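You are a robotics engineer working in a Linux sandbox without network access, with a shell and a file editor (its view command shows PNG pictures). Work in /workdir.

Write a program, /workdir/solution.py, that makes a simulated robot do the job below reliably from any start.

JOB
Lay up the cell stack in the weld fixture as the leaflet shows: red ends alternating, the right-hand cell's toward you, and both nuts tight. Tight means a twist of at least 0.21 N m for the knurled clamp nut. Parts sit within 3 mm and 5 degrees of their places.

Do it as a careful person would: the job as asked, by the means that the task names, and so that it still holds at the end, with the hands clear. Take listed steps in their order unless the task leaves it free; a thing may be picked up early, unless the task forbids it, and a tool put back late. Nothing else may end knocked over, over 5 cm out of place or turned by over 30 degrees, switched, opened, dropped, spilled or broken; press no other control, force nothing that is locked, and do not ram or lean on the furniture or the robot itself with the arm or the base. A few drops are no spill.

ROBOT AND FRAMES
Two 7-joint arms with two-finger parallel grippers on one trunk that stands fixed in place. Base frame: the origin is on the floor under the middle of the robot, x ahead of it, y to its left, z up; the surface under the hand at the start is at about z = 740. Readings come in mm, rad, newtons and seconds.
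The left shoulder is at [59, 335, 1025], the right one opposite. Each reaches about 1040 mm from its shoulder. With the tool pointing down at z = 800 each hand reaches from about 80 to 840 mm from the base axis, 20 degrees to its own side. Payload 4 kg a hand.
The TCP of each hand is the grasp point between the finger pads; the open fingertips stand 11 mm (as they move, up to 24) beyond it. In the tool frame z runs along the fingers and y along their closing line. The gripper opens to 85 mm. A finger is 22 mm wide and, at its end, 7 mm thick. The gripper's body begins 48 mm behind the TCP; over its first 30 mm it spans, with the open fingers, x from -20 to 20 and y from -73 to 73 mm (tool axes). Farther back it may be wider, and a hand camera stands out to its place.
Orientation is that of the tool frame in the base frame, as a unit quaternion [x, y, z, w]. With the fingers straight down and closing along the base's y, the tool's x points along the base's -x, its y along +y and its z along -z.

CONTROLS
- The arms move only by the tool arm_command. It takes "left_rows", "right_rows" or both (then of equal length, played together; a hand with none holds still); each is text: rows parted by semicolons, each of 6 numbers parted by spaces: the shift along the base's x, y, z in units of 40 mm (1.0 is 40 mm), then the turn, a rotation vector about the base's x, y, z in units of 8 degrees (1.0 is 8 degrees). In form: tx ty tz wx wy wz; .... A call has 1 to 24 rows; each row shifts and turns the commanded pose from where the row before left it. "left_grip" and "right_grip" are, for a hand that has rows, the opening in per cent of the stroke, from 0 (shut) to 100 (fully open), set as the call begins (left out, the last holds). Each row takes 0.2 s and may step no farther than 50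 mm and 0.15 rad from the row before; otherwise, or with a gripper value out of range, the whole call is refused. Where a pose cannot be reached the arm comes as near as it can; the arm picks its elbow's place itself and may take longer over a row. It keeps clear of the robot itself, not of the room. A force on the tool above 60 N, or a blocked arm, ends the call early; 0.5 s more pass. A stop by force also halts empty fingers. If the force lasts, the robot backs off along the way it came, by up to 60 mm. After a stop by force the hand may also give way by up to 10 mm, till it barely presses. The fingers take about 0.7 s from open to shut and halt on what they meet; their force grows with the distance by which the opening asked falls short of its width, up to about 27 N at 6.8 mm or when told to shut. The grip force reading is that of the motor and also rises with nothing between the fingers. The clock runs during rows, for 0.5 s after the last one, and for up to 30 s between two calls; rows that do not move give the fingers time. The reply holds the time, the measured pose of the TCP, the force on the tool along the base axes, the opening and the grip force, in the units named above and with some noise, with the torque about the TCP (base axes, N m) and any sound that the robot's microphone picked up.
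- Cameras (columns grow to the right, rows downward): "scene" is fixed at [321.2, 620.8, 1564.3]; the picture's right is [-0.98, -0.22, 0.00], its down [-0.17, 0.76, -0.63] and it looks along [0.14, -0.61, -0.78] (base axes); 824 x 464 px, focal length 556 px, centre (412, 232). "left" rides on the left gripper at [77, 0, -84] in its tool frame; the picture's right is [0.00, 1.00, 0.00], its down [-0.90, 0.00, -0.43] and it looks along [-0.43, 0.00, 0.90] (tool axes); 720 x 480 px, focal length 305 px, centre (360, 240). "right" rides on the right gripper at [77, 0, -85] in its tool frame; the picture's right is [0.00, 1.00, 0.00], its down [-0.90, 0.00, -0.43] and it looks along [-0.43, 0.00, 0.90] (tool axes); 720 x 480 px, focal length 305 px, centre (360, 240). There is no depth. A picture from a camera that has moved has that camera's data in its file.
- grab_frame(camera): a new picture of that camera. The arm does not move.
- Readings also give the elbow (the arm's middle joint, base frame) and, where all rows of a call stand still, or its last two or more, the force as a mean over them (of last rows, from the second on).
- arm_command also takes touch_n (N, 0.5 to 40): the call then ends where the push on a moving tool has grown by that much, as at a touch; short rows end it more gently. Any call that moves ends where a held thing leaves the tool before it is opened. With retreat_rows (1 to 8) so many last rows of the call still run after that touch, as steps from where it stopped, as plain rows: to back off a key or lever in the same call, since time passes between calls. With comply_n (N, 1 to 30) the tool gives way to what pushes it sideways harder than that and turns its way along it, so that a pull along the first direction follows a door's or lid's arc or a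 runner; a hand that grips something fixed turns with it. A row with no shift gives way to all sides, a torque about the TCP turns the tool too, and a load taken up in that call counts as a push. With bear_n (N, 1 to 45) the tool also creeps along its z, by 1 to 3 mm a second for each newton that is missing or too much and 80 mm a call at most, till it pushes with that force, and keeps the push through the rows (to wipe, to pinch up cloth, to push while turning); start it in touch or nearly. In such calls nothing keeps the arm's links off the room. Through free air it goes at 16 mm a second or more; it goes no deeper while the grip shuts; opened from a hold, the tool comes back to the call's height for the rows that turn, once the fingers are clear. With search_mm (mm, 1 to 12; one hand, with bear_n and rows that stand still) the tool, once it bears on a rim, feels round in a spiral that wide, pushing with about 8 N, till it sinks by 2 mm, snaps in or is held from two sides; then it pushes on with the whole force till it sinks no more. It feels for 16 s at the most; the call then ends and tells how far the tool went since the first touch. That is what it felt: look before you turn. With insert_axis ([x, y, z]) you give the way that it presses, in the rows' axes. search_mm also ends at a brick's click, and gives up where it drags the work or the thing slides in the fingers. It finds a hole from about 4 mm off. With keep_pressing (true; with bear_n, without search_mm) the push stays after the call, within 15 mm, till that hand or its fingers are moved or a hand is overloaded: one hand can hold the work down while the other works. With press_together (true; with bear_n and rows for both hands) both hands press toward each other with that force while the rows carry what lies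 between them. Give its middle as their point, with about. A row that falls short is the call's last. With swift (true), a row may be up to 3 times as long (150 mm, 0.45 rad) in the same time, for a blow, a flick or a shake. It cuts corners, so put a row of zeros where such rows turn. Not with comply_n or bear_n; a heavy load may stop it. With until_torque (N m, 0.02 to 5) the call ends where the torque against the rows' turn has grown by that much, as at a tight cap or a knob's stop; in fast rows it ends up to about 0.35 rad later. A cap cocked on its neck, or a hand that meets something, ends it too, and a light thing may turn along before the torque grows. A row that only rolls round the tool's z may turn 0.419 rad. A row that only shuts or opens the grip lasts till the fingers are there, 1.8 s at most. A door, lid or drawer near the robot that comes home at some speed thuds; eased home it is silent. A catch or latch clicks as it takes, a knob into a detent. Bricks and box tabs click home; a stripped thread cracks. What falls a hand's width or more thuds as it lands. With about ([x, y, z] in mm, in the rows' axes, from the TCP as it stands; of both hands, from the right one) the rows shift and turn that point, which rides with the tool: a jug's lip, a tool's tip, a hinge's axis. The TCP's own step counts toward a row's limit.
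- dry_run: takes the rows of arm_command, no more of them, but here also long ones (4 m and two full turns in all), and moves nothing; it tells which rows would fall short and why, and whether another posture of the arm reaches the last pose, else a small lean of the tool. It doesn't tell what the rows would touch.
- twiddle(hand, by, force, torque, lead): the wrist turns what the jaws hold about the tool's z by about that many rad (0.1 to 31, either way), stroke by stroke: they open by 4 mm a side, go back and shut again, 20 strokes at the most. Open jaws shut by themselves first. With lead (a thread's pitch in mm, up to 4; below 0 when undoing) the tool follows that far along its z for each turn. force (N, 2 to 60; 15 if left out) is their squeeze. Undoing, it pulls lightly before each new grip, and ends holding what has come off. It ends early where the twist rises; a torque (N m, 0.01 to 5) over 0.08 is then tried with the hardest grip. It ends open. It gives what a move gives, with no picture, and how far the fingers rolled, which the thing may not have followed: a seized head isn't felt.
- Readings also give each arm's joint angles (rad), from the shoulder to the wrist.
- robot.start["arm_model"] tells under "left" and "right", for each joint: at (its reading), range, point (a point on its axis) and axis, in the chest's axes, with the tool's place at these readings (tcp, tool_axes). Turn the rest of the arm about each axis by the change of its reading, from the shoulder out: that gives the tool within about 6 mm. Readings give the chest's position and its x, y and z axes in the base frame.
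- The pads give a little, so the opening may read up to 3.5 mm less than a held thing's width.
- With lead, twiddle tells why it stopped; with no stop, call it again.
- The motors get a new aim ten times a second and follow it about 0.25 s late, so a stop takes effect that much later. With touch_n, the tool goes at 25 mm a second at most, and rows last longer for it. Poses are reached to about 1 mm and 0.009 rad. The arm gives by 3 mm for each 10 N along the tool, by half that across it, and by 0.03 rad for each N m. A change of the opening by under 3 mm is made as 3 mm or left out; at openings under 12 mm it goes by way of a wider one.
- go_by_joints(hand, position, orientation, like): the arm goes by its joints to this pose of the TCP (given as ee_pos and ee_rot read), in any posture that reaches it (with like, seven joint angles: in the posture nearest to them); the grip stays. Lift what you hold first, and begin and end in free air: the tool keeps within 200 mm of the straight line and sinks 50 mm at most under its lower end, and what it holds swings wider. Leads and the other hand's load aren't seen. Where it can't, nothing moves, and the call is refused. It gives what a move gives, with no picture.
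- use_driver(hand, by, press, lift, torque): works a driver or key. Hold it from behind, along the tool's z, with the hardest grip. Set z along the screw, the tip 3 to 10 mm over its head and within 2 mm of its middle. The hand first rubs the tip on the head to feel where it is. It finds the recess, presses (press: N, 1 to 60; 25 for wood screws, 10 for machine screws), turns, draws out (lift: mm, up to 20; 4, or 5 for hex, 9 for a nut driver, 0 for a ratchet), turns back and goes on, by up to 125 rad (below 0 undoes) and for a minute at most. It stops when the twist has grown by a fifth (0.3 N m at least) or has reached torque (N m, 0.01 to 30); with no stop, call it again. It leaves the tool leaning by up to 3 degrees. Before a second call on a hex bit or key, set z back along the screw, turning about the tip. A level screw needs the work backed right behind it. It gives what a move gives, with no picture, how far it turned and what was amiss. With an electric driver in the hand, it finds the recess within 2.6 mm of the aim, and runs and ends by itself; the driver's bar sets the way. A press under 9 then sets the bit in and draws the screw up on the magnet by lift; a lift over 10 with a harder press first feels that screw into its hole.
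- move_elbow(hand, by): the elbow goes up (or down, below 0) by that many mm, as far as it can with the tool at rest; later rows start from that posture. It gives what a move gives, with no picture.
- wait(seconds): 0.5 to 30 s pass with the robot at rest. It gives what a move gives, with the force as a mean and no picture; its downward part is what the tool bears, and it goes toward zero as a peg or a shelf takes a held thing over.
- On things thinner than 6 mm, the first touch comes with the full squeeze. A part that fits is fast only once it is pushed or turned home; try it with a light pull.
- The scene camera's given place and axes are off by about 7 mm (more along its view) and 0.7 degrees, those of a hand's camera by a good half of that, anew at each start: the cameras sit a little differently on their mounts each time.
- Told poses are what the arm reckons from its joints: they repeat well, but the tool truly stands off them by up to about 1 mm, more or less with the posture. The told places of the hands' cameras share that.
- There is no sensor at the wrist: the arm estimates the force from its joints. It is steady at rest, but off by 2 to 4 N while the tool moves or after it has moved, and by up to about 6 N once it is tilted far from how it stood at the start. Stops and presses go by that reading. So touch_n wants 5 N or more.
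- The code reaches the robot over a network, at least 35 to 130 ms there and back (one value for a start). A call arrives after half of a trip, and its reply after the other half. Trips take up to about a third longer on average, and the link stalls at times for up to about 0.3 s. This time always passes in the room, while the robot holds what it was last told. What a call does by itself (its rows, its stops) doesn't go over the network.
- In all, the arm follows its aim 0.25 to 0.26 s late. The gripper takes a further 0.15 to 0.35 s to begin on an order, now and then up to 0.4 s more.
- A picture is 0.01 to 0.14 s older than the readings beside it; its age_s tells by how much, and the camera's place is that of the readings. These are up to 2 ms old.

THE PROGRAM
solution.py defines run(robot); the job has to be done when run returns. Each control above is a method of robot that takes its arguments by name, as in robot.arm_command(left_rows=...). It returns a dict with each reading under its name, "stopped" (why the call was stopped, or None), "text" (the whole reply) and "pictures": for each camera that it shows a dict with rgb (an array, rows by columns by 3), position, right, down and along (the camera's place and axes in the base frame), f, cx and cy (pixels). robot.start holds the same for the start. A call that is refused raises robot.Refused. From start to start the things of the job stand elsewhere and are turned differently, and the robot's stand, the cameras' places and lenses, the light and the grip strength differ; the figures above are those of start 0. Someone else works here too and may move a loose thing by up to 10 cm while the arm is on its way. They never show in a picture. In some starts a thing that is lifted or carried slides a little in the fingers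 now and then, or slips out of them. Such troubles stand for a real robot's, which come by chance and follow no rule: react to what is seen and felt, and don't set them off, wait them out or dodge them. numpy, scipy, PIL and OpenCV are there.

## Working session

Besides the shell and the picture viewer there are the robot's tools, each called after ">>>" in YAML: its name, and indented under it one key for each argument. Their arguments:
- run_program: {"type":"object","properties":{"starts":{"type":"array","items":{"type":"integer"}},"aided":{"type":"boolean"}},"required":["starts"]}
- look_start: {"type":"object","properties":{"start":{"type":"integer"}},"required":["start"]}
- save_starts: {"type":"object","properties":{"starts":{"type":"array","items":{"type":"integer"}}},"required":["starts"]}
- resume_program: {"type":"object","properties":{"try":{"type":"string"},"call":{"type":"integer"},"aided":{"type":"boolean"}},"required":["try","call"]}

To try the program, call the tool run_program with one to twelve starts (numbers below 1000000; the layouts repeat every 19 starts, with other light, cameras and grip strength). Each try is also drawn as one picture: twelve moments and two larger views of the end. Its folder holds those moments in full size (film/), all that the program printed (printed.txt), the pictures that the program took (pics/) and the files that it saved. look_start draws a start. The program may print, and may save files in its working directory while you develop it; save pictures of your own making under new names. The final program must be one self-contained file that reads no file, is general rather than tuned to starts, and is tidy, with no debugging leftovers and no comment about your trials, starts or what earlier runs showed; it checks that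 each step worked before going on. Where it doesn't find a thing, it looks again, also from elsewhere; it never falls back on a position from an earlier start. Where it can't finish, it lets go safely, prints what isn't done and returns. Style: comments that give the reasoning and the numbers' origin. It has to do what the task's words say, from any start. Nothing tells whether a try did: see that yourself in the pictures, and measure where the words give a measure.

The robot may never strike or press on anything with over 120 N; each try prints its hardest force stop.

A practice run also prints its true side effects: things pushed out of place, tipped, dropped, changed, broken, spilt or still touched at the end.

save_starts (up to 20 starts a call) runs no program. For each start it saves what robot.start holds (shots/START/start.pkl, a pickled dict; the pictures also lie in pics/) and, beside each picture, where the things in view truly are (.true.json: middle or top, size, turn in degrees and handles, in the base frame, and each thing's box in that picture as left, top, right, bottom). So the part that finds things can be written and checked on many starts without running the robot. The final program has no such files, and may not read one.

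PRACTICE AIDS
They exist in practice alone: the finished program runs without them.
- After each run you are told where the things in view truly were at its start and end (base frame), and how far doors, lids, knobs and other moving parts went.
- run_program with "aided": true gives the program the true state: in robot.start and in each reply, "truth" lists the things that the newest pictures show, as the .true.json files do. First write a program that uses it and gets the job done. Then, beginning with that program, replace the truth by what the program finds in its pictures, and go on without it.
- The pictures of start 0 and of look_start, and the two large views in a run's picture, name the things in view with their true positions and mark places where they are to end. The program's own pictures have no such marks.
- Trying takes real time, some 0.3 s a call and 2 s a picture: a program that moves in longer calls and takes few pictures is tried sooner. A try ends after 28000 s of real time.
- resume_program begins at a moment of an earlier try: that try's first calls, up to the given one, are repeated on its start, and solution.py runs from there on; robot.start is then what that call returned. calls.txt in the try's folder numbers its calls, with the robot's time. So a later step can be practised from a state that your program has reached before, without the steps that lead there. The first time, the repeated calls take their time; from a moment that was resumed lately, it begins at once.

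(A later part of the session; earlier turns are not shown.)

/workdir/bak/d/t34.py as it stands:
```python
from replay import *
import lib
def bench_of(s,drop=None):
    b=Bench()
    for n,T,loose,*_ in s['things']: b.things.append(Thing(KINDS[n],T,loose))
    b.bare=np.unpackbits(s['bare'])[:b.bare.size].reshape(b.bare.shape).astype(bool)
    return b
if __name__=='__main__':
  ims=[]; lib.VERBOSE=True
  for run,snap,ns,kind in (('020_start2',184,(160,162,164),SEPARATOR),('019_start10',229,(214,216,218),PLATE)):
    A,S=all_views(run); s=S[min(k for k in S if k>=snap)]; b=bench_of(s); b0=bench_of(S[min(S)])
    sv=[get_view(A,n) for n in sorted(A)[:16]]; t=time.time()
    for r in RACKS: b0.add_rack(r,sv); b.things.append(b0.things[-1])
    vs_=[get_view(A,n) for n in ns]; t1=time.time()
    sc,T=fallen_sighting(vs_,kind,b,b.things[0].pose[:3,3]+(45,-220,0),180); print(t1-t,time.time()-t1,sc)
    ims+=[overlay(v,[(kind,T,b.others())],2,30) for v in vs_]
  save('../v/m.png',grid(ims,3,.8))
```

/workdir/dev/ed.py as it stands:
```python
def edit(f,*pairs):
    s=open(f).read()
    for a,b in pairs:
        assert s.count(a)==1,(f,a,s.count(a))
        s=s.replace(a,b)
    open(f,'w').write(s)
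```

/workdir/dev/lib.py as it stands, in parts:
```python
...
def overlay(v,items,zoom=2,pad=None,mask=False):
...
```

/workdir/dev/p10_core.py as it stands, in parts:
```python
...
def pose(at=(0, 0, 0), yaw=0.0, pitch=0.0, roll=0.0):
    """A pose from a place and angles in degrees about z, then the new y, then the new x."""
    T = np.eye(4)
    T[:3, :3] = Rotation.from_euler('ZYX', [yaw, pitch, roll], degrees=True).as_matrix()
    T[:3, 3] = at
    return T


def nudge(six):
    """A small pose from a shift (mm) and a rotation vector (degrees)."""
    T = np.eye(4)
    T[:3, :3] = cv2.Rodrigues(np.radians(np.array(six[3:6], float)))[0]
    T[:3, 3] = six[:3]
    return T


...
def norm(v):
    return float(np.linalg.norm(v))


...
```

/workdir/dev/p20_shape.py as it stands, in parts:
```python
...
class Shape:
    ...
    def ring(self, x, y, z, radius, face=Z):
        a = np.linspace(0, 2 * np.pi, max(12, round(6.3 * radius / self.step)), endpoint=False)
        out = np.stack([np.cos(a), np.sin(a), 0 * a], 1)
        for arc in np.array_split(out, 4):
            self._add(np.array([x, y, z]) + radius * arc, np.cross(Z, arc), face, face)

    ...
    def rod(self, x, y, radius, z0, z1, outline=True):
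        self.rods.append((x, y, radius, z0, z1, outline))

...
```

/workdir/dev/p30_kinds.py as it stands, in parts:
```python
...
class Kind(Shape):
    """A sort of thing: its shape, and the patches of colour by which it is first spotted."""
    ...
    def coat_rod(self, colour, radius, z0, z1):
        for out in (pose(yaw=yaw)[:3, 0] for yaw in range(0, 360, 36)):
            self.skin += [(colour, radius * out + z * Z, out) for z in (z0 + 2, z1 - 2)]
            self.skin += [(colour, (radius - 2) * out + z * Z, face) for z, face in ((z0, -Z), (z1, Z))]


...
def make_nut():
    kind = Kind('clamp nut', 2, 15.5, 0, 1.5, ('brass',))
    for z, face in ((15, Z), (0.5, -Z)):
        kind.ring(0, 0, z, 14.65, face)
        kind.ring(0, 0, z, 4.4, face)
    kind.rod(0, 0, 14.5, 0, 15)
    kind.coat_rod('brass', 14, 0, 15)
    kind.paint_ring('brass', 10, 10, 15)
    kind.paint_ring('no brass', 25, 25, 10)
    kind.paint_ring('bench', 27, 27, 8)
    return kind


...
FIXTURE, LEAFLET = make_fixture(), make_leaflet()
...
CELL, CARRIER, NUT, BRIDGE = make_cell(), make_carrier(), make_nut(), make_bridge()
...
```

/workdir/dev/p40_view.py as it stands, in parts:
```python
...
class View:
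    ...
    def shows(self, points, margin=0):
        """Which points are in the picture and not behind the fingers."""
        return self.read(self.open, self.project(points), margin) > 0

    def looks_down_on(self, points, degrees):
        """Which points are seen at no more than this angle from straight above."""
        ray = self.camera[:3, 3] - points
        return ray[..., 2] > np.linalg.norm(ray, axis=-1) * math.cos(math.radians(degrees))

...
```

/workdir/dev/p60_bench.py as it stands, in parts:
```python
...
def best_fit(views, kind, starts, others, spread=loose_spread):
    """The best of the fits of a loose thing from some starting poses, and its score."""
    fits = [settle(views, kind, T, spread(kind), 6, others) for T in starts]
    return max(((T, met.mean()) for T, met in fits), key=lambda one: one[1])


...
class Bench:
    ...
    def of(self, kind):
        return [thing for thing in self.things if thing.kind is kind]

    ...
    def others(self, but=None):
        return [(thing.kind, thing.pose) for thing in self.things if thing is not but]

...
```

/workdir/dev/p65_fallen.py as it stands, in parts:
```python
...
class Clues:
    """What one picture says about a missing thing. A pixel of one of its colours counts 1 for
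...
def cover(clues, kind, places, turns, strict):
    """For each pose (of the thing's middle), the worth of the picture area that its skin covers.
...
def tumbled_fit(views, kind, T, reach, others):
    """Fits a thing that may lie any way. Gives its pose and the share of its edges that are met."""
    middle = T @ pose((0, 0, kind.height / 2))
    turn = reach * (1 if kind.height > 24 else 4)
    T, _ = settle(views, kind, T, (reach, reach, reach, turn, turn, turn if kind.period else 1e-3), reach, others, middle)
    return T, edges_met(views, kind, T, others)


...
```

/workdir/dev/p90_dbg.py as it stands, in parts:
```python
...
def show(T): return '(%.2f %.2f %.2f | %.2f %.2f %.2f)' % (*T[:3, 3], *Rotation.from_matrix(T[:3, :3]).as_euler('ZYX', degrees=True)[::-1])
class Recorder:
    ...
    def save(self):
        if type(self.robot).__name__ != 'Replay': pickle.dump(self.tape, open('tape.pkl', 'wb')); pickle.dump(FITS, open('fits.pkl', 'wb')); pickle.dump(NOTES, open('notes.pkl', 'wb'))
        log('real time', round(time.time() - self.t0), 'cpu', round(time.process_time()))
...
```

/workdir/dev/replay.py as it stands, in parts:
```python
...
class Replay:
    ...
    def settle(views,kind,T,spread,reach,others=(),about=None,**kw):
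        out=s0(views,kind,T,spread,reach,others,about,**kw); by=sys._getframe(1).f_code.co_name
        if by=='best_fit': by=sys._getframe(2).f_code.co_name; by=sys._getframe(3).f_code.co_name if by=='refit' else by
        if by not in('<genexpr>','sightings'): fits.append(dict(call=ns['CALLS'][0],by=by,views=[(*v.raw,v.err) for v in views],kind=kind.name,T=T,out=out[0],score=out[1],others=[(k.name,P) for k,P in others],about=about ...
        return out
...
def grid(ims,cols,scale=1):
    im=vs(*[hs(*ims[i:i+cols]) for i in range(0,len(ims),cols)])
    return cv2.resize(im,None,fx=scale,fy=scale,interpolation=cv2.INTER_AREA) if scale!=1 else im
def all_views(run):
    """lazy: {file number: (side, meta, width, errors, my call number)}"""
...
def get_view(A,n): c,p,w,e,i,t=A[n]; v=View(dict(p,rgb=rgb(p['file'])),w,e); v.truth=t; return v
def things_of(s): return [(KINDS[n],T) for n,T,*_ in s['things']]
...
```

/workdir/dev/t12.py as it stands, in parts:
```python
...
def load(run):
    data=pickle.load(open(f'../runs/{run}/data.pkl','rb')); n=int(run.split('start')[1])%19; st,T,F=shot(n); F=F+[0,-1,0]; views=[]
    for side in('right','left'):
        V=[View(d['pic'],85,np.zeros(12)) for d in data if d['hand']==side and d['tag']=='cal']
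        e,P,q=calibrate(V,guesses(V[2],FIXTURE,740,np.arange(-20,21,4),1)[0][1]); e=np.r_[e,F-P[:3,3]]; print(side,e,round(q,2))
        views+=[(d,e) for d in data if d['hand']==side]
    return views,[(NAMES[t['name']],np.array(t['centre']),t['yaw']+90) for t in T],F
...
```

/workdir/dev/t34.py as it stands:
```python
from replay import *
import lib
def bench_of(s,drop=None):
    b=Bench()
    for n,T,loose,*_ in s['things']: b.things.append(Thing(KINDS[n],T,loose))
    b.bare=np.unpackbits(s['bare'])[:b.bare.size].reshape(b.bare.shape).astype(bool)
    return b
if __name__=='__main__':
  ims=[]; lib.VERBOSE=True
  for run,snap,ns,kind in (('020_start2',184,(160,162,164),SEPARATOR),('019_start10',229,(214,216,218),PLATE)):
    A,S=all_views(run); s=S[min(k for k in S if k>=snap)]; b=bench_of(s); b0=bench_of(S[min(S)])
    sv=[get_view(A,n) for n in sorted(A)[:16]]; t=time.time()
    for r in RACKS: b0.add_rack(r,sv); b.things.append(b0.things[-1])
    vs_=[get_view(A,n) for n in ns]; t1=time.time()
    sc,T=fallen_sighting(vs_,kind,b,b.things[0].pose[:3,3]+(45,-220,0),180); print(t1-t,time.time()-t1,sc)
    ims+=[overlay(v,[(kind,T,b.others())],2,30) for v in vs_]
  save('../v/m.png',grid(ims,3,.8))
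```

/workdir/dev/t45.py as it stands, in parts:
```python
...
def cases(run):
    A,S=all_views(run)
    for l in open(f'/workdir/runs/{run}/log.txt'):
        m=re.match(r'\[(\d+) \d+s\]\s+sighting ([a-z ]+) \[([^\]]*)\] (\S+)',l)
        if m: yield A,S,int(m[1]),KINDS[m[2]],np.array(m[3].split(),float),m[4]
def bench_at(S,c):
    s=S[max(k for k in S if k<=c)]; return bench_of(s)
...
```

View /workdir/v/m.png

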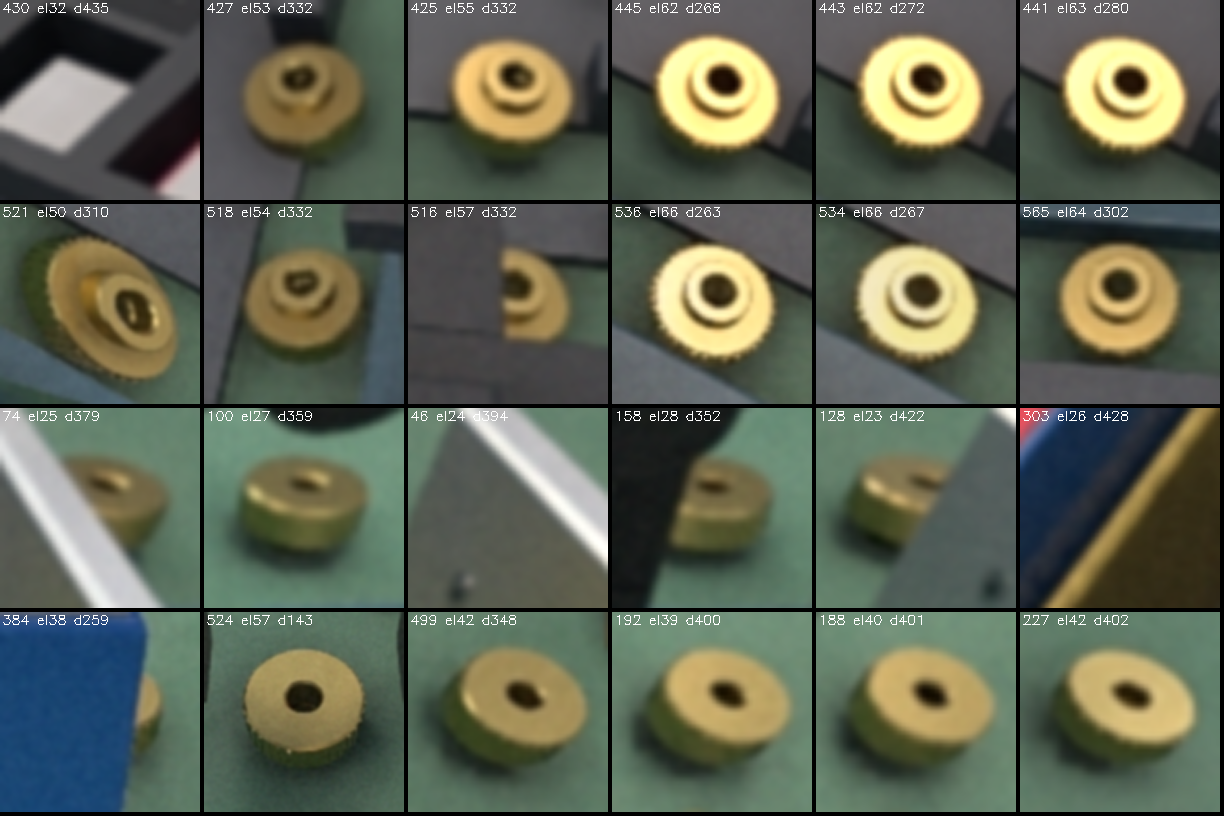

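```bash
cd /workdir/dev; sed -n 130,208p p20*.py; cat > t61.py <<'E'
from replay import *
def mk(rh,zh,top=15.2,R=14.65,hole=4.4,hole2=4.4):
    k=Kind('clamp nut',2,15.5,0,1.0,('brass',))
    k.ring(0,0,top,R); k.ring(0,0,top,hole)
    k.ring(0,0,zh,R,-Z); k.ring(0,0,0,rh,-Z); k.ring(0,0,0,hole2,-Z)
    k.rod(0,0,14.5,zh,15); k.rod(0,0,rh,0,zh,False)
    return k
for run,P,lo,hi in (('030_start46',(687.8,72.6,740),510,700),('030_start43',(598.3,-8.6,745),419,536)):
    A,S=all_views(run); vs_=[]; oth=[o for o in things_of(S[min(k for k in S if k>lo+12)]) if o[0] is not NUT]
    for n in sorted(A):
        if lo<=A[n][4]<=hi:
            v=get_view(A,n)
            if v.shows(np.array(P,float),30) and norm(v.camera[:3,3]-P)<340: vs_.append(v)
    print(len(vs_)); vs_=vs_[:14]
    T=pose(np.array(P)+15.2*Z,roll=180)
    def scene(x): 
        k=mk(8+x[6],6+x[7],15.2,14.65+x[8],4.4,4.4+x[9]); return [(v,k,T@nudge(x[:6]),oth) for v in vs_]
    best=[]
    for rh in (7,7.5,8,8.5):
        for zh in (4,5,6,7):
            k=mk(rh,zh); T2,e=settle(vs_,k,T,(1,1,2,2,2,1e-3),2,oth); best.append((round(e.mean(),3),rh,zh,show(T2)))
    for b in sorted(best)[::-1][:5]: print(b)
E
python3 t61.py; python3 - <<'E'
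import json,glob
for t in json.load(open('/workdir/shots/100/pics/000_scene.true.json'))['things']:
    if 'nut' in t['name']: print(t)
E
```

```text
    return gaps(a, b, enough).min()


class Edges:
    """The edges in one picture that may belong to a shape: the three strongest steps of
    colour on a short line across each of its visible edge points."""

    def __init__(self, view, shape, T, reach, others=()):
        eye = view.camera[:3, 3]
        local_eye = carry(inv(T), eye)
        points, tangents, lines = shape.facing(local_eye)
        world = carry(T, points)
        keep = view.shows(world, 3) & ~shape.hides(local_eye, points, -0.3)
        for other, where in others:
            back = inv(where)
            keep[keep] = ~other.hides(carry(back, eye), carry(back, world[keep]), 0.8)
        world, self.points = world[keep], points[keep]
        # The points of one edge share an error: 0.3 px of blur, and that of its bevel.
        shared = 0.3 ** 2 + (shape.bevel * view.f / np.linalg.norm(world - eye, axis=1)) ** 2
        self.weights = 1 / (0.7 ** 2 + shared * np.bincount(lines[keep])[lines[keep]])
        start = view.project(world)
        along = view.project(world + 0.5 * tangents[keep] @ T[:3, :3].T) - start
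        along /= np.maximum(np.linalg.norm(along, axis=1, keepdims=True), 1e-9)
        self.normals = along[:, ::-1] * (1, -1)
        self.found = self.strength = np.zeros((0, 3))
        if not len(start):
            return
        # Half-pixel steps across the edge, averaged over 3 px along it against the grain.
        across = np.arange(-reach - 1.5, reach + 1.6, 0.5)
        line = start[:, None] + across[:, None] * self.normals[:, None]
        profile = sum(view.sample(line + s * along[:, None]) for s in (-1.2, 0, 1.2)) / 3
        slope = np.linalg.norm(profile[:, 2:] - profile[:, :-2], axis=2)
        left, mid, right = slope[:, :-2], slope[:, 1:-1], slope[:, 2:]
        peaks = np.where((mid >= left) & (mid > right), mid, 0)
        place = across[2:-2] + 0.25 * (left - right) / np.minimum(left - 2 * mid + right, -1e-6)
        best = np.argsort(-peaks, axis=1)[:, :3]
        peaks = np.take_along_axis(peaks, best, 1)
        # A sharpened picture rings beside each edge, so weak steps next to strong ones count little.
        self.strength = peaks ** 2 / (peaks ** 2 + 8 ** 2 + (0.4 * peaks[:, :1]) ** 2)
        self.found = np.take_along_axis(place, best, 1) + (start * self.normals).sum(1)[:, None]

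    def across(self, view, T):
        return (view.project(carry(T, self.points)) * self.normals).sum(1)

    def met(self, view, T):
        """How well each edge point lies on a step in the picture, from 0 to 1."""
        miss = self.found - self.across(view, T)[:, None]
        return (self.strength * np.exp(-0.5 * (miss / 0.8) ** 2)).max(1, initial=0)


def fit(scene, spread, reaches, start=None):
    """Finds the numbers x for which scene(x), a list of (view, shape, pose, what may hide it),
    lies on the pictures' edges. spread tells how far each number may be from 0, and reaches how
    many pixels are searched in each round. Gives x and, for each entry, how well each of its
    visible edge points is met (0 to 1)."""
    spread = np.array(spread, float)
    x = np.zeros(len(spread)) if start is None else np.array(start, float)
    for reach in reaches:
        edges = [Edges(view, shape, T, reach, others) for view, shape, T, others in scene(x)]

        def across(numbers):
            return np.concatenate([e.across(view, T) for e, (view, _, T, _) in zip(edges, scene(numbers))])

        found = np.concatenate([e.found for e in edges])
        strength = np.concatenate([e.strength for e in edges])
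        weights = np.concatenate([e.weights for e in edges])
        base = across(x)
        slopes = np.stack([(across(x + d) - base) / 0.01 for d in 0.01 * np.eye(len(x))], 1)
        step = np.zeros(len(x))
        # Each point is drawn to the steps near it; "near" narrows as the fit closes in.
        for width in np.geomspace(0.6 * reach, max(0.6, 0.2 * reach), 8):
            miss = found - (base + slopes @ step)[:, None]
            like = strength * np.exp(-0.5 * (miss / width) ** 2)
            share = like / (like.sum(1, keepdims=True) + 0.15)
            weight, pull = share.sum(1) * weights, (share * miss).sum(1) * weights
            step += np.linalg.solve(slopes.T @ (slopes * weight[:, None]) + np.diag(spread ** -2),
                                    slopes.T @ pull - (x + step) / spread ** 2)
        x = x + step
    return x, [e.met(view, T) for e, (view, _, T, _) in zip(edges, scene(x))]
66
(np.float64(0.745), 7.5, 6, '(687.83 72.57 754.76 | -179.35 -0.36 -0.00)')
(np.float64(0.737), 7.5, 5, '(687.89 72.59 754.40 | -179.94 0.64 0.00)')
(np.float64(0.729), 7.5, 7, '(687.80 72.52 755.20 | -178.60 -0.94 -0.01)')
(np.float64(0.719), 8, 6, '(687.80 72.64 754.90 | -179.81 -0.30 -0.00)')
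(np.float64(0.711), 8, 5, '(687.91 72.66 754.50 | 179.52 0.94 -0.00)')
39
(np.float64(0.717), 7.5, 6, '(597.89 -8.69 760.46 | -179.95 -0.57 -0.00)')
(np.float64(0.712), 7.5, 5, '(597.91 -8.68 760.04 | 179.63 -0.31 0.00)')
(np.float64(0.698), 7.5, 7, '(597.88 -8.72 760.87 | -179.42 -0.80 -0.00)')
(np.float64(0.691), 8, 6, '(597.84 -8.66 760.66 | 179.63 -0.75 0.00)')
(np.float64(0.685), 7.5, 4, '(597.93 -8.68 759.62 | 179.17 0.00 -0.00)')
{'name': 'knurled clamp nut', 'centre': [358.0, -31.0, 748.0], 'size': [30.0, 30.0, 16.0], 'yaw': -91.0, 'tilt': 0, 'foot_top_z': [740.0, 756.0], 'box': [276, 267, 292, 281]}
```

```bash
cd /workdir/dev; sed -n 1,242p p50*.py | grep -v "# dbg"; cat p90_dbg.py | head -60
```

```text
# ---------------------------------------------------------------- the arms

class Trouble(Exception):
    """A step did not work out as it should."""


class FellShort(Trouble):
    """An arm's joints did not get it to its aim."""


DOWN = pose(pitch=180)
UPPER_ARM, FOREARM, WRIST = 421.0, 314.0, 309.5     # shoulder, elbow, wrist, TCP (from arm_model)
ARM = UPPER_ARM + FOREARM - 15                      # the elbow is never quite straight
OPEN = 85.0
CLEAR_Z = BENCH_Z + 150     # 20 mm over the studs and the finished stack
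# The last joint turns the tool through 350 degrees from the forearm's line. The elbow swings
# outward more readily than inward, which puts the middle of that a little under a half turn.
MID_TURN = 167.5
# A hand rests out of the other's way and higher than the leaflet, with its upper arm well off the
# vertical, where the shoulder could flip. The joint angles are those with the elbow straight up.
REST, REST_JOINTS = (450, 480, 1080, 0, 0, 90), [-0.35, 0.25, 0.0, 1.45, 0.0, 1.44, 1.92]


def stance(numbers):
    """A tool pose from its place, its lean (a level rotation vector) and its turn, in degrees."""
    return nudge([*numbers[:5], 0]) @ pose(yaw=numbers[5]) @ DOWN


class Hand:
    """One arm. Its aim is kept in the frame of its own camera's pictures, so that what is seen
    can be commanded directly, whatever the told poses are off by."""

    def __init__(self, robot, side):
        self.robot, self.side = robot, side
        self.sign = 1 if side == 'left' else -1
        self.shoulder = np.array([59, 335 * self.sign, 1025.0])
        self.rest = stance(np.multiply(REST, (1, self.sign) * 3))
        self.errors = np.zeros(12)          # see View.correct
        self.told_error = np.zeros(3)
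        self.far_x = math.inf               # it crosses the bench no farther out than this
        self.load = self.hold = None        # the thing it holds, and the tool's pose in that thing's frame
        self.held_width = 0.0
        self.note(robot.start)
        self.aim = self.tool

    def note(self, reply):
        self.reply = reply
        self.width = reply[self.side + '_width']
        self.joints = np.degrees(reply[self.side + '_joint angles'])

    def call(self, control, **arguments):
        """Runs one of the robot's controls that move the arm."""
        try:
            self.note(control(**arguments))
        except self.robot.Refused as refusal:
            raise Trouble('a move of the %s arm was refused: %s' % (self.side, refusal))

    @property
    def tool(self):
        """The measured pose of the TCP."""
        T = pose(self.reply[self.side + '_ee_pos'] + self.told_error)
        T[:3, :3] = Rotation.from_quat(self.reply[self.side + '_ee_rot']).as_matrix()
        return T

    def numbers(self, T, near=None):
        """The inverse of stance, with the turn counted near a given one, or else so that the last
        joint is within its range. The forearm points some 30 degrees inward as a rule."""
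        axis = np.cross(-Z, T[:3, 2])
        lean = axis / max(norm(axis), 1e-9) * math.degrees(math.atan2(norm(axis), -T[2, 2]))
        near = self.sign * (self.turn(T) - 30) if near is None else near
        return np.array([*T[:3, 3], *lean[:2], near + wrap(yaw_of(nudge([0, 0, 0, *-lean]) @ T) - near)])

    @property
    def stand(self):
        """The numbers of the aim, with the turn counted as the last joint is wound now."""
        return self.numbers(self.aim, self.sign * (150 - self.joints[6]))

    def slack(self, T, mass=0.0):
        """By how many mm a tool pose is within the arm's length and, with a load of so many kg,
        within its strength: the shoulder stalls at a moment of about 3500 kg mm, toward which the
        arm's own 4.2 kg count at the wrist (three quarters) and at the TCP."""
        tool = T[:3, 3] - self.shoulder
        wrist = tool - WRIST * T[:3, 2]
        moment = 3.13 * norm(wrist[:2]) + (1.04 + mass) * norm(tool[:2])
        return min(ARM - norm(wrist), (3400 - moment) / 4.2)

    def turn(self, T):
        """The tool's turn from the forearm as seen along the tool, with the elbow straight up."""
        wrist = T[:3, 3] - WRIST * T[:3, 2] - self.shoulder
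        way, far = unit(wrist), norm(wrist)
        along = (UPPER_ARM ** 2 - FOREARM ** 2 + far ** 2) / (2 * far)
        elbow = along * way + math.sqrt(max(UPPER_ARM ** 2 - along ** 2, 0)) * unit(Z - way * way[2])
        x, y, _ = (wrist - elbow) @ T[:3, :3]
        return MID_TURN + wrap(self.sign * math.degrees(math.atan2(-y, -x)) - MID_TURN)

    def turn_left(self, T):
        """About how many degrees the last joint is from the nearer end of its range."""
        return MID_TURN - abs(self.turn(T) - MID_TURN)

    def in_reach(self, T, about, mass=0.0, most=60):
        """The pose leant about a point, wrist toward the shoulder, till the arm is long enough."""
        axis = unit(np.cross(T[:3, 2], about - self.shoulder))
        for lean in range(most + 1):
            leant = nudge([*about, *axis * lean]) @ shifted(T, -about)
            if self.slack(leant, mass) >= 0:
                break
        return leant

    def aloft(self, T):
        """The pose over T at which the fingers and their load clear all that is on the bench."""
        bulk = solids([(make_gripper(round(self.width)), np.eye(4))] + ([(self.load.kind, inv(self.hold))] if self.load else []))
        for _ in range(3):
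            T = shifted(T, max(0, CLEAR_Z - bounds(moved(bulk, T))[0][:, 2].min()) * Z)
            T = self.in_reach(T, T[:3, 3], self.load.kind.mass if self.load else 0)
        return T

    def path(self, goals, pace):
        """Poses, one for each row, from the aim through goals given as numbers. A leg starts and
        ends gently; a row is at most pace mm long, and turns by a fifth as many degrees."""
        poses = [self.aim]
        for a, b in zip([self.stand, *goals], goals):
            length = max(norm(b[:3] - a[:3]), 5 * norm(b[3:] - a[3:])) / pace
            count = math.ceil(length) + (2 if length > 1.3 else 1)
            steps = np.minimum(np.minimum(np.arange(count), np.arange(count)[::-1]) + 1, 2)
            poses += [stance(a + (b - a) * share) for share in np.cumsum(steps) / steps.sum()]
        return poses

    @staticmethod
    def rows(poses):
        return ';'.join(' '.join('%.6f' % n for n in (*(b[:3, 3] - a[:3, 3]) / 40, *turn_of(b @ inv(a)) / 8))
                        for a, b in zip(poses, poses[1:]))

    def command(self, poses, width=None, **options):
        """Plays the poses as rows. Tells whether they ran to their end."""
        if width is not None:
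            options[self.side + '_grip'] = float(np.clip(100 * width / OPEN, 0, 100))
        for i in range(0, len(poses) - 1, 24):
            part = poses[i:i + 25]
            self.call(self.robot.arm_command, **{self.side + '_rows': self.rows(part)}, **options)
            self.aim = part[-1]
            if self.reply['stopped']:
                self.aim = self.tool
            if self.load and self.lost_load():
                raise Trouble('the %s slipped out of the fingers' % self.load.kind.name)
            if self.reply['stopped']:
                return False
        return True

    def lost_load(self):
        return self.width < self.held_width - 2

    def follow(self, poses, width=None):
        """Goes through free air, and checks that it got there."""
        if not self.command(poses, width):
            raise Trouble('the %s arm was stopped: %s' % (self.side, self.reply['stopped']))
        miss = inv(self.aim) @ self.tool
        if norm(miss[:3, 3]) > 8 or norm(turn_of(miss)) > 3:
            self.aim = self.tool
            raise FellShort('the %s arm fell short of its aim' % self.side)

    def line(self, goal, pace):
        """The path to a pose close by, turning the short way round."""
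        return self.path([self.numbers(goal, self.stand[5])], pace)

    def move(self, goal, pace=30.0, width=None):
        self.follow(self.line(goal, pace), width)

    def feel(self, goal, force=7.0, pace=4.0):
        """Goes slowly toward a pose, and tells whether it touched something on the way."""
        return not self.command(self.line(goal, pace), touch_n=force)

    def cross(self, goal, width):
        """Goes to over a pose at a clear height. A long way or turn keeps off the leaflet."""
        ends = self.stand, self.numbers(self.aloft(goal), self.numbers(goal)[5])
        long = norm((ends[1] - ends[0])[[0, 1, 5]] * (1, 1, 2)) > 120
        way = [np.r_[self.far_x, end[1:]] for end in ends if long and end[0] > self.far_x]
        self.follow([self.aim] + [self.aloft(T) for T in self.path([*way, ends[1]], 33.0)[1:]], width)

    def travel(self, goal, width=None):
        """Goes up, across and down to a pose; the fingers change their opening up there."""
        change = self.numbers(goal, self.stand[5]) - self.stand
        if width is None and norm(change[:2]) < 10 and norm(change[3:]) < 10:
            self.move(goal)
            return
        if norm(self.aloft(self.aim) - self.aim) > 1:
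            self.move(self.aloft(self.aim))
        if self.twisted and not self.load:
            self.untwist()
        try:
            self.cross(goal, width)
        except FellShort:
            self.untwist()
            self.cross(goal, width)
        if norm(self.aim - goal) > 1:
            self.move(goal)

    @property
    def twisted(self):
        """Whether the shoulder or the wrist has flipped over, which leaves it little range."""
        return np.abs(self.joints[[0, 2]]).max() > 100 or abs(self.joints[4]) > 150 or self.joints[5] < 0

    def untwist(self):
        """Goes to rest by the joints, if there is a way. That may sag by 50 mm, so it starts from high up."""
        with contextlib.suppress(FellShort):
            self.move(self.aloft(shifted(self.aim, max(REST[2] - self.aim[2, 3], 0) * Z)))
        if self.aloft(shifted(self.aim, -50 * Z))[2, 3] < self.aim[2, 3] - 49:
            with contextlib.suppress(Trouble):
                self.call(self.robot.go_by_joints, hand=self.side, position=self.rest[:3, 3].tolist(), like=REST_JOINTS,
                          orientation=Rotation.from_matrix(self.rest[:3, :3]).as_quat().tolist())
                self.aim = self.tool

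    def grip(self, width):
        self.command([self.aim] * 2, width)

    def allows(self, goals):
        """Asks the robot whether its joints can follow a way through these poses."""
        poses = self.path([self.numbers(goal) for goal in goals], 400.0)
        with contextlib.suppress(self.robot.Refused):       # a way that is too long to be asked about
            return 'fall short' not in self.robot.dry_run(**{self.side + '_rows': self.rows(poses[:25])})['text']
        return True

    def picture(self):
        view = View(self.robot.grab_frame(camera=self.side)['pictures'][self.side], self.width, self.errors)
        self.told_error = self.told_error + view.tool[:3, 3] - self.tool[:3, 3]
        self.aim = view.tool
        if self.load:
            self.load.pose = view.tool @ inv(self.hold)
        return view

    def overlooking(self, target, height, yaw, lean=0.0):
        """A pose from which the camera, so many mm above a point, has it in the open part of its
        picture, between the fingers and the near edge."""
        T = pose(yaw=yaw) @ pose(pitch=-lean) @ DOWN
        sight = T[:3, :3] @ MOUNT[:3, :3] @ (0, -0.2, 1)
        T = shifted(T, target + sight * height / sight[2] - T[:3, :3] @ MOUNT[:3, 3])
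        return self.aloft(self.in_reach(T, target))


import pickle, sys, time  # dbg
np.set_printoptions(precision=2, suppress=True, linewidth=200)
CALLS = [0, 0.0]
LOG, FITS, NOTES, PICS = [], [], [], [0, None]
def log(*a):
    if LOG: print('[%d %.0fs]' % tuple(CALLS), *a, file=LOG[0], flush=True)
    else: print('[%d %.0fs]' % tuple(CALLS), *a)
_i0, _c0, _s0 = View.__init__, View.correct, settle
def _vinit(s, p, w, e): s.raw = (dict({k: v for k, v in p.items() if k != 'rgb'}, n=p.get('n', PICS[0])), w); s.truth = PICS[1]; _i0(s, p, w, e)
def _vcorr(s, e): s.err = np.array(e); _c0(s, e)
View.__init__, View.correct = _vinit, _vcorr
def settle(views, kind, T, spread, reach, others=(), about=None):
    out = _s0(views, kind, T, spread, reach, others, about); f = sys._getframe(1)
    while f.f_code.co_name in ('best_fit', 'refit', '<listcomp>', '<genexpr>'): f = f.f_back
    if LOG and f.f_code.co_name != 'sightings':
        FITS.append(dict(call=CALLS[0], by=f.f_code.co_name, views=[(*v.raw, v.err) for v in views], kind=kind.name, T=T, out=out[0], score=out[1], others=[(getattr(k, 'name', ''), P) for k, P in others], about=about, spread=spread, reach=reach))
    return out
def true_near(truth, kind, T):
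    c = carry(T, (0, 0, (kind.height if kind is not CELL else 95) / 2))
    some = [t for t in (truth['things'] if isinstance(truth, dict) else truth or []) if kind.name in t['name']]
    t = min(some, key=lambda t: norm(t['centre'] - c), default=None)
    return (t['centre'] - c, t['tilt'], t['yaw']) if t and norm(t['centre'] - c) < 25 else None
def true_all(truth, kind): return [(t['centre'], t['tilt'], t['yaw']) for t in (truth['things'] if isinstance(truth, dict) else truth or []) if kind.name in t['name']]
def note(tag, move, view, **more):
    g, T = move.grasp, move.thing.pose
    NOTES.append(dict(tag=tag, call=CALLS[0], kind=g.kind.name, grasp=gshow(g), frame=g.frame, T=T, view=(*view.raw, view.err), truth=view.truth, **more))
    T = more.get('out', T); t = true_near(view.truth, g.kind, T)
    if t: log('  TRUTH', tag, 'off', (T @ g.frame)[:3, :3].T @ t[0], 'tilt', t[1], 'mine %.1f' % tilt_of(T))
def gshow(g): return '%s side %s w %.0f depth %.1f lean %d' % (g.use, np.round([*g.side[:3, 3], *Rotation.from_matrix(g.side[:3, :3]).as_rotvec(degrees=True)]).astype(int), g.width, g.depth, g.lean)
def show(T): return '(%.2f %.2f %.2f | %.2f %.2f %.2f)' % (*T[:3, 3], *Rotation.from_matrix(T[:3, :3]).as_euler('ZYX', degrees=True)[::-1])
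class Recorder:
    def __init__(self, robot):
        self.robot, self.start, self.tape, self.t0 = robot, robot.start, [], time.time()
        self.tape.append(('start', {}, self.thin(robot.start)))
        if type(robot).__name__ != 'Replay': LOG.append(open('log.txt', 'w'))
    def thin(self, r):
        r = dict(r)
        if r.get('pictures'): r['pictures'] = {c: {k: v for k, v in p.items() if k != 'rgb'} for c, p in r['pictures'].items()}
        return r
    def __getattr__(self, name):
        f = getattr(self.robot, name)
        if name == 'Refused': return f
        def call(**kw):
            try: r = f(**kw)
            except self.robot.Refused as e:
                self.tape.append((name, kw, str(e))); log('REFUSED', name, str(e)[:300]); raise
            self.tape.append((name, kw, self.thin(r))); CALLS[0] += 1; CALLS[1] = r.get('t', CALLS[1])
            if r.get('pictures'): PICS[:] = PICS[0] + 1, r.get('truth')
            extra = [l for l in r['text'].splitlines() if 'sound' in l.lower() or 'heard' in l.lower() or 'microph' in l.lower()]
            if extra or (r.get('stopped') and 'touch_n' not in kw): log('   !!', name, r.get('stopped'), extra)
            return r
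        return call
    def save(self):
        if type(self.robot).__name__ != 'Replay': pickle.dump(self.tape, open('tape.pkl', 'wb')); pickle.dump(FITS, open('fits.pkl', 'wb')); pickle.dump(NOTES, open('notes.pkl', 'wb'))
        log('real time', round(time.time() - self.t0), 'cpu', round(time.process_time()))
def state_of(job):
    things = job.bench.things
    return dict(things=[(t.kind.name, t.pose, t.loose) for t in things], bare=np.packbits(job.bench.bare),
```

```bash
cd /workdir/dev; mkdir -p ../bak/g; cp p*.py ../bak/g/; cat > /tmp/e.py <<'E'
from ed import edit
edit('p30_kinds.py',
("""    kind = Kind('clamp nut', 2, 15.5, 0, 1.5, ('brass',))
    for z, face in ((15, Z), (0.5, -Z)):
        kind.ring(0, 0, z, 14.65, face)
        kind.ring(0, 0, z, 4.4, face)
    kind.rod(0, 0, 14.5, 0, 15)
    kind.coat_rod('brass', 14, 0, 15)
""",
"""    \"\"\"A knurled disc on a hub.\"\"\"
    kind = Kind('clamp nut', 2, 15.5, 0, 1.5, ('brass',))
    for z, radius, face in ((15, 14.65, Z), (15, 4.4, Z), (6, 14.65, -Z), (0, 7.5, -Z), (0, 4.4, -Z)):
        kind.ring(0, 0, z, radius, face)
    kind.rod(0, 0, 14.5, 6, 15)
    kind.rod(0, 0, 7.5, 0, 6, False)
    kind.coat_rod('brass', 14, 6, 15)
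"""))
E
PYTHONPATH=. python3 /tmp/e.py; cat > t62.py <<'E'
from replay import *
flip=pose((0,0,21),roll=180)
def test(run,P,lo,hi,tag):
    A,S=all_views(run); oth=[o for o in things_of(S[min(k for k in S if k>lo+12)]) if o[0] is not NUT]; P=np.array(P,float); out=[]; vs_=[]
    for n in sorted(A):
        if lo<=A[n][4]<=hi:
            v=get_view(A,n)
            if v.shows(P+15*Z) and v.looks_down_on(P+15*Z,55):
                vs_.append(v)
                if len(vs_)>=8: break
    for some in [[v] for v in vs_]+[vs_[:4],vs_[4:]]:
        if not some: continue
        a=best_fit(some,NUT,[pose(P)],oth); b=best_fit(some,NUT,[a[0]@flip],oth); out.append('%.2f/%.2f'%(a[1],b[1]))
    print(tag,run,' '.join(out))
test('030_start46',(687.8,72.6,734.3),510,700,'INV'); test('030_start43',(598.3,-8.6,739.3),419,536,'INV')
test('030_start46',(477.3,-178,740),0,100,'up '); test('030_start46',(477,48,740),0,100,'up '); test('030_start43',(357,-29.8,739),0,100,'up '); test('030_start43',(397.2,-255.5,739.5),0,100,'up ')
for run in ('029_start36','029_start37','029_start38','029_start39','029_start40','029_start41'):
    S=pickle.load(open(f'../runs/{run}/snaps.pkl','rb'))
    for k,T in things_of(S[min(S)]):
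        if k is NUT: test(run,T[:3,3],0,45,'up ')
E
python3 t62.py
```

```text
INV 030_start46 0.67/0.79 0.70/0.79 0.63/0.67 0.70/0.70 0.56/0.60 0.67/0.78 0.66/0.77 0.68/0.78 0.68/0.74 0.64/0.72
INV 030_start43 0.67/0.79 0.67/0.79 0.72/0.73 0.66/0.66 0.69/0.78 0.70/0.79 0.69/0.79 0.62/0.71 0.65/0.71 0.67/0.75
up  030_start46 0.75/0.53 0.80/0.55 0.80/0.58 0.76/0.46 0.64/0.42 0.70/0.48 0.64/0.42
up  030_start46 0.77/0.46 0.79/0.55 0.76/0.52 0.67/0.44 0.79/0.54 0.65/0.44 0.79/0.54
up  030_start43 0.77/0.53 0.71/0.49 0.69/0.45 0.78/0.57 0.62/0.48 0.74/0.53 0.63/0.49 0.73/0.53 0.61/0.43 0.67/0.51
up  030_start43 0.75/0.53 0.77/0.51 0.75/0.53 0.75/0.53 0.77/0.59 0.77/0.54 0.78/0.53 0.68/0.45 0.69/0.48 0.70/0.49
up  029_start36 0.76/0.53 0.79/0.54 0.79/0.53 0.69/0.52 0.69/0.44 0.76/0.52 0.78/0.52 0.77/0.51 0.72/0.50 0.74/0.49
up  029_start36 0.76/0.50 0.78/0.55 0.71/0.64 0.75/0.49 0.73/0.53 0.75/0.51 0.77/0.52 0.77/0.53 0.71/0.52 0.74/0.51
up  029_start37 0.73/0.49 0.78/0.53 0.79/0.55 0.77/0.50 0.77/0.52 0.79/0.57 0.79/0.54 0.80/0.53 0.75/0.50 0.74/0.51
up  029_start37 0.78/0.53 0.72/0.48 0.71/0.46 0.67/0.49 0.63/0.45
up  029_start38 0.77/0.55 0.79/0.56 0.76/0.52 0.77/0.51 0.79/0.59 0.76/0.52 0.75/0.51 0.60/0.42 0.76/0.52 0.70/0.50
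up  029_start38 0.77/0.54 0.80/0.58 0.79/0.54 0.80/0.53 0.74/0.52 0.77/0.52 0.71/0.49 0.78/0.54 0.71/0.49
up  029_start39 0.74/0.53 0.75/0.54 0.78/0.54 0.77/0.55 0.80/0.54 0.68/0.47 0.75/0.53 0.70/0.49
up  029_start39 0.77/0.53 0.79/0.54 0.75/0.50 0.73/0.53 0.78/0.54 0.78/0.54 0.78/0.54 0.75/0.52 0.72/0.50
up  029_start40 0.79/0.54 0.80/0.52 0.79/0.51 0.69/0.49 0.75/0.48 0.71/0.44 0.79/0.57 0.80/0.55 0.70/0.48 0.71/0.48
up  029_start40 0.75/0.51 0.79/0.54 0.76/0.51 0.76/0.57 0.76/0.53 0.79/0.56 0.73/0.48 0.69/0.48 0.74/0.51
up  029_start41 0.75/0.51 0.74/0.49 0.58/0.43 0.73/0.49 0.79/0.54 0.79/0.54 0.80/0.53 0.63/0.43 0.77/0.52
up  029_start41 0.78/0.50 0.74/0.53 0.74/0.48 0.67/0.43 0.73/0.53 0.75/0.53 0.78/0.53 0.80/0.54 0.73/0.48 0.72/0.51
```

```bash
cd /workdir/dev; grep -h "sighting" ../runs/030_start42/log.txt | cut -c1-200 | head -8; echo; grep -h "sighting" ../runs/030_start45/log.txt | cut -c1-200 | head -8; sed -n 1,147p p40*.py | grep -v "# dbg" | sed -n 1,70p
```

```text
[218 368s]   sighting cell [648.96 381.66 740.  ] 0.3 (622.83 299.12 776.00 | -106.08 -0.52 -48.45) TRUTH (array([-5.07, -3.3 ,  2.16]), 74, -138.0)
[405 717s]   sighting cell [567.94 416.73 740.  ] 0.26 (609.86 444.78 751.72 | 89.92 -0.06 -44.79) TRUTH (array([-1.4 , -1.06,  1.21]), 90, 111.0)
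[414 768s]   sighting cell [577.81 412.48 740.  ] 0.24 (609.91 444.61 751.61 | 89.91 -0.19 -44.94) TRUTH (array([-1.36, -0.98,  1.31]), 90, 111.0)
[447 875s]   sighting cell [626. 388. 740.] 0.25 (610.22 444.96 753.20 | 91.13 0.12 -44.74) TRUTH (array([-1.79, -1.23,  0.74]), 90, 111.0)
[456 919s]   sighting cell [578.19 412.65 740.  ] 0.24 (610.00 444.64 751.63 | 89.86 -0.15 -44.91) TRUTH (array([-1.47, -1.  ,  1.26]), 90, 111.0)
[466 970s]   sighting cell [530. 460. 740.] 0.29 (610.09 444.57 751.54 | 89.82 -0.64 -45.00) TRUTH (array([-1.5 , -0.98,  1.31]), 90, 111.0)
[484 1047s]   sighting cell [502.89 371.93 740.  ] 0.29 (564.77 409.08 751.87 | 90.19 -0.08 -61.12) TRUTH (array([-2.18, -1.14,  1.29]), 90, 105.0)
[500 1112s]   sighting cell [491.16 353.01 740.  ] 0.27 (543.92 398.05 751.46 | 89.74 0.06 -50.45) TRUTH (array([-2.29, -1.8 ,  1.32]), 90, 75.0)

[226 353s]   sighting cell [675.75 113.16 740.  ] 0.16 (881.02 150.38 791.53 | 91.79 -29.42 0.40) TRUTH [([780.0, 345.0, 787.0], 0, 3.0), ([853.0, 82.0, 753.0], 90, 3.0), ([680.0, 176.0, 793.0], 0, -9
[235 403s]   sighting cell [882.04 104.91 740.  ] 0.28 (813.95 81.96 751.26 | -82.76 -0.34 -89.33) TRUTH (array([-8.07, -0.55, -4.25]), 90, 3.0)
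[382 671s]   sighting cell [859.09  82.52 740.  ] 0.14 (886.95 59.99 777.45 | -89.12 -21.01 1.51) TRUTH [([648.0, -80.0, 801.0], 0, -90.0), ([853.0, 82.0, 753.0], 90, 3.0), ([648.0, -49.0, 801.0], 0, 
[415 777s]   sighting cell [814. 116. 740.] 0.22 (815.53 82.06 751.08 | -76.77 -0.14 -89.56) TRUTH (array([-8.77, -0.45, -8.95]), 90, 3.0)
[424 829s]   sighting cell [859.82  82.43 740.  ] 0.19 (886.45 156.75 762.02 | 89.04 -9.23 0.86) TRUTH [([648.0, -80.0, 801.0], 0, -90.0), ([853.0, 82.0, 753.0], 90, 3.0), ([648.0, -49.0, 801.0], 0, 9
[437 886s]   sighting cell [ 938. -416.  740.] 0.03 (1168.41 -235.60 821.03 | 37.36 -77.61 -3.06) TRUTH [([648.0, -80.0, 801.0], 0, -90.0), ([853.0, 82.0, 753.0], 90, 3.0), ([648.0, -49.0, 801.0], 0, 
[452 935s]   sighting cell [1046. -484.  740.] 0.02 (1196.65 -274.68 802.42 | 81.89 -51.56 -59.32) TRUTH [([648.0, -80.0, 801.0], 0, -90.0), ([853.0, 82.0, 753.0], 90, 3.0), ([648.0, -49.0, 801.0], 0,
[483 1007s]   sighting cell [818.  52. 740.] 0.16 (815.11 81.89 750.41 | 79.30 0.32 90.48) TRUTH (array([-8.78, -0.33, -6.23]), 90, 3.0)


# ---------------------------------------------------------------- pictures

BENCH_Z = 740.0

# The hand camera in the tool frame, as the task gives it.
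MOUNT = pose((76.85, 0, -84.55), pitch=-25.48) @ pose(yaw=90)

# Ranges of log(red / green), log(blue / green) and log(brightest / 128), taken from samples
# of each material in pictures whose light is evened out on the green bench mat.
COLOURS = {'bench': ((-0.45, -0.12), (-0.33, -0.04), (-0.8, 0.5)),
           'slate': ((-0.55, -0.05), (0.0, 0.45), (-0.8, 0.8)),
           'cream': ((-0.06, 0.2), (-0.3, 0.08), (0.05, 9)),
           'pale': ((-0.12, 0.18), (-0.2, 0.18), (-0.2, 9)),
           'grey': ((-0.19, 0.18), (-0.18, 0.22), (-0.6, 9)),
           'blue': ((-9, -0.05), (0.2, 9), (-9, 9)),
           'dark': ((-0.15, 0.25), (-0.2, 0.28), (-9, 0.0)),
           'red': ((0.35, 9), (-0.2, 9), (-9, 9)),
           'orange': ((0.28, 9), (-9, -0.3), (-9, 9)),
           'yellow': ((-0.1, 0.32), (-9, -0.25), (-9, 9)),
           'brass': ((-0.08, 0.28), (-1.3, 0.0), (-0.4, 9)),
           'metal': ((-0.06, 0.85), (-1.3, 0.0), (-0.4, 9))}


class View:
    """One picture of a hand's camera."""

    def __init__(self, picture, width, errors):
        self.f = picture['f']
        self.centre = np.array([picture['cx'], picture['cy']]) - 0.5
        self.told = pose(picture['position'])
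        axes = np.transpose([picture['right'], picture['down'], picture['along']])
        self.told[:3, :3] = Rotation.from_matrix(axes).as_matrix()
        self.correct(errors)
        self.image = cv2.GaussianBlur(np.asarray(picture['rgb'], np.float32), (0, 0), 0.7)
        self.size = np.array(self.image.shape[1::-1])
        self.maps = {}
        # The mat is the only green thing; scaling it to one value takes out exposure and cast.
        some = self.image[::4, ::4].reshape(-1, 3)
        mat = some[(some[:, 1] > 1.12 * some[:, 0]) & (some[:, 1] > 1.03 * some[:, 2]) & (some[:, 1] > 40)]
        if len(mat) > 200:
            self.image *= np.float32((100, 128, 108) / np.median(mat, 0))
        self.open = np.ones(self.image.shape[:2], np.uint8)
        for low, high in make_fingers(width).boxes:
            corners = self.project(carry(self.tool, list(itertools.product(*zip(low - 1, high + 1)))))
            cv2.fillConvexPoly(self.open, cv2.convexHull(np.round(corners).astype(np.int32)), 0)

    def correct(self, errors):
        """Takes in what the told figures are off by: the camera on its mount (6 numbers), the
        fingers (3) and the whole arm (3)."""
        told = shifted(self.told, errors[9:12])
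        self.camera, self.tool = told @ nudge(errors[:6]), told @ inv(MOUNT) @ pose(errors[6:9])
        self.back = inv(self.camera)

    def project(self, points):
        seen = carry(self.back, points)
        return self.centre + self.f * seen[..., :2] / np.maximum(seen[..., 2:], 1)

    def rays(self, pixels):
        """For each pixel, the step along its line of sight that goes 1 mm deeper into the picture."""
        return np.c_[(pixels - self.centre) / self.f, np.ones(len(pixels))] @ self.camera[:3, :3].T

    def on_plane(self, pixels, z):
        """Where the rays through these pixels meet a level plane."""
        rays = self.rays(pixels)
        return self.camera[:3, 3] + rays * (z - self.camera[2, 3]) / np.minimum(rays[:, 2:], -1e-3)

    def read(self, image, pixels, margin=0):
        """An image's values at these pixels, 0 outside of it."""
```

```bash
cd /workdir/dev; cat > t63.py <<'E'
from t45 import *
ims=[]
for run,cc,T0 in (('030_start42',414,None),('030_start45',424,1)):
  for A,S,c,kind,near,old in cases(run):
    if c!=cc: continue
    ns=[n for n in sorted(A) if A[n][4]<=c][-4:]; vs_=[get_view(A,n) for n in ns]; b=bench_at(S,c)
    for t in list(b.things):
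        if t.kind is kind and t.fallen: b.things.remove(t)
    T=pose((609.91,444.61,751.6),-44.9,roll=89.9) if not T0 else pose((898,83,752),-90,roll=90)
    oth=[o for o in b.others() if o[0] is not LEAFLET]
    if T0:
        fs=[tumbled_fit(vs_,kind,pose((898+dx,83,752),-90,roll=90)@pose(yaw=y),5,oth) for y in (0,180) for dx in (-3,3)]; print([(show(a),round(e,2)) for a,e in fs]); T=max(fs,key=lambda o:o[1])[0]
    T,e=tumbled_fit(vs_,kind,T,3,oth)
    cl=[Clues(v,kind,b) for v in vs_]; print(show(T),e,cover(cl,kind,(T@pose(45.5*Z))[None,:3,3],Rotation.from_matrix(T[None,:3,:3]),1)[0],[show(t.pose) for t in b.of(LEAFLET)])
    for v in vs_:
        im=overlay(v,[(kind,T,oth)],2,25); ims.append(cv2.resize(im,None,fx=330/max(im.shape),fy=330/max(im.shape),interpolation=cv2.INTER_AREA))
save('../v/m.png',grid(ims,4))
E
python3 t63.py
```

```text
(609.91 444.61 751.60 | 89.91 -0.18 -44.94) 0.5175856641098946 0.046853182282010034 ['(809.58 -87.62 740.00 | 0.00 0.00 -0.50)']
[('(899.94 83.29 755.55 | 92.40 -0.15 -89.03)', np.float64(0.32)), ('(904.31 83.16 757.98 | 95.39 0.25 -88.98)', np.float64(0.44)), ('(900.00 83.30 755.54 | -92.40 0.16 90.98)', np.float64(0.33)), ('(904.35 83.17 758.34 | -95.69 -0.33 91.03)', np.float64(0.44))]
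(904.35 83.16 759.39 | -96.37 -0.56 91.05) 0.4511956691020649 0.002817885858582357 ['(828.97 26.06 740.00 | 0.00 0.00 -3.50)']
```

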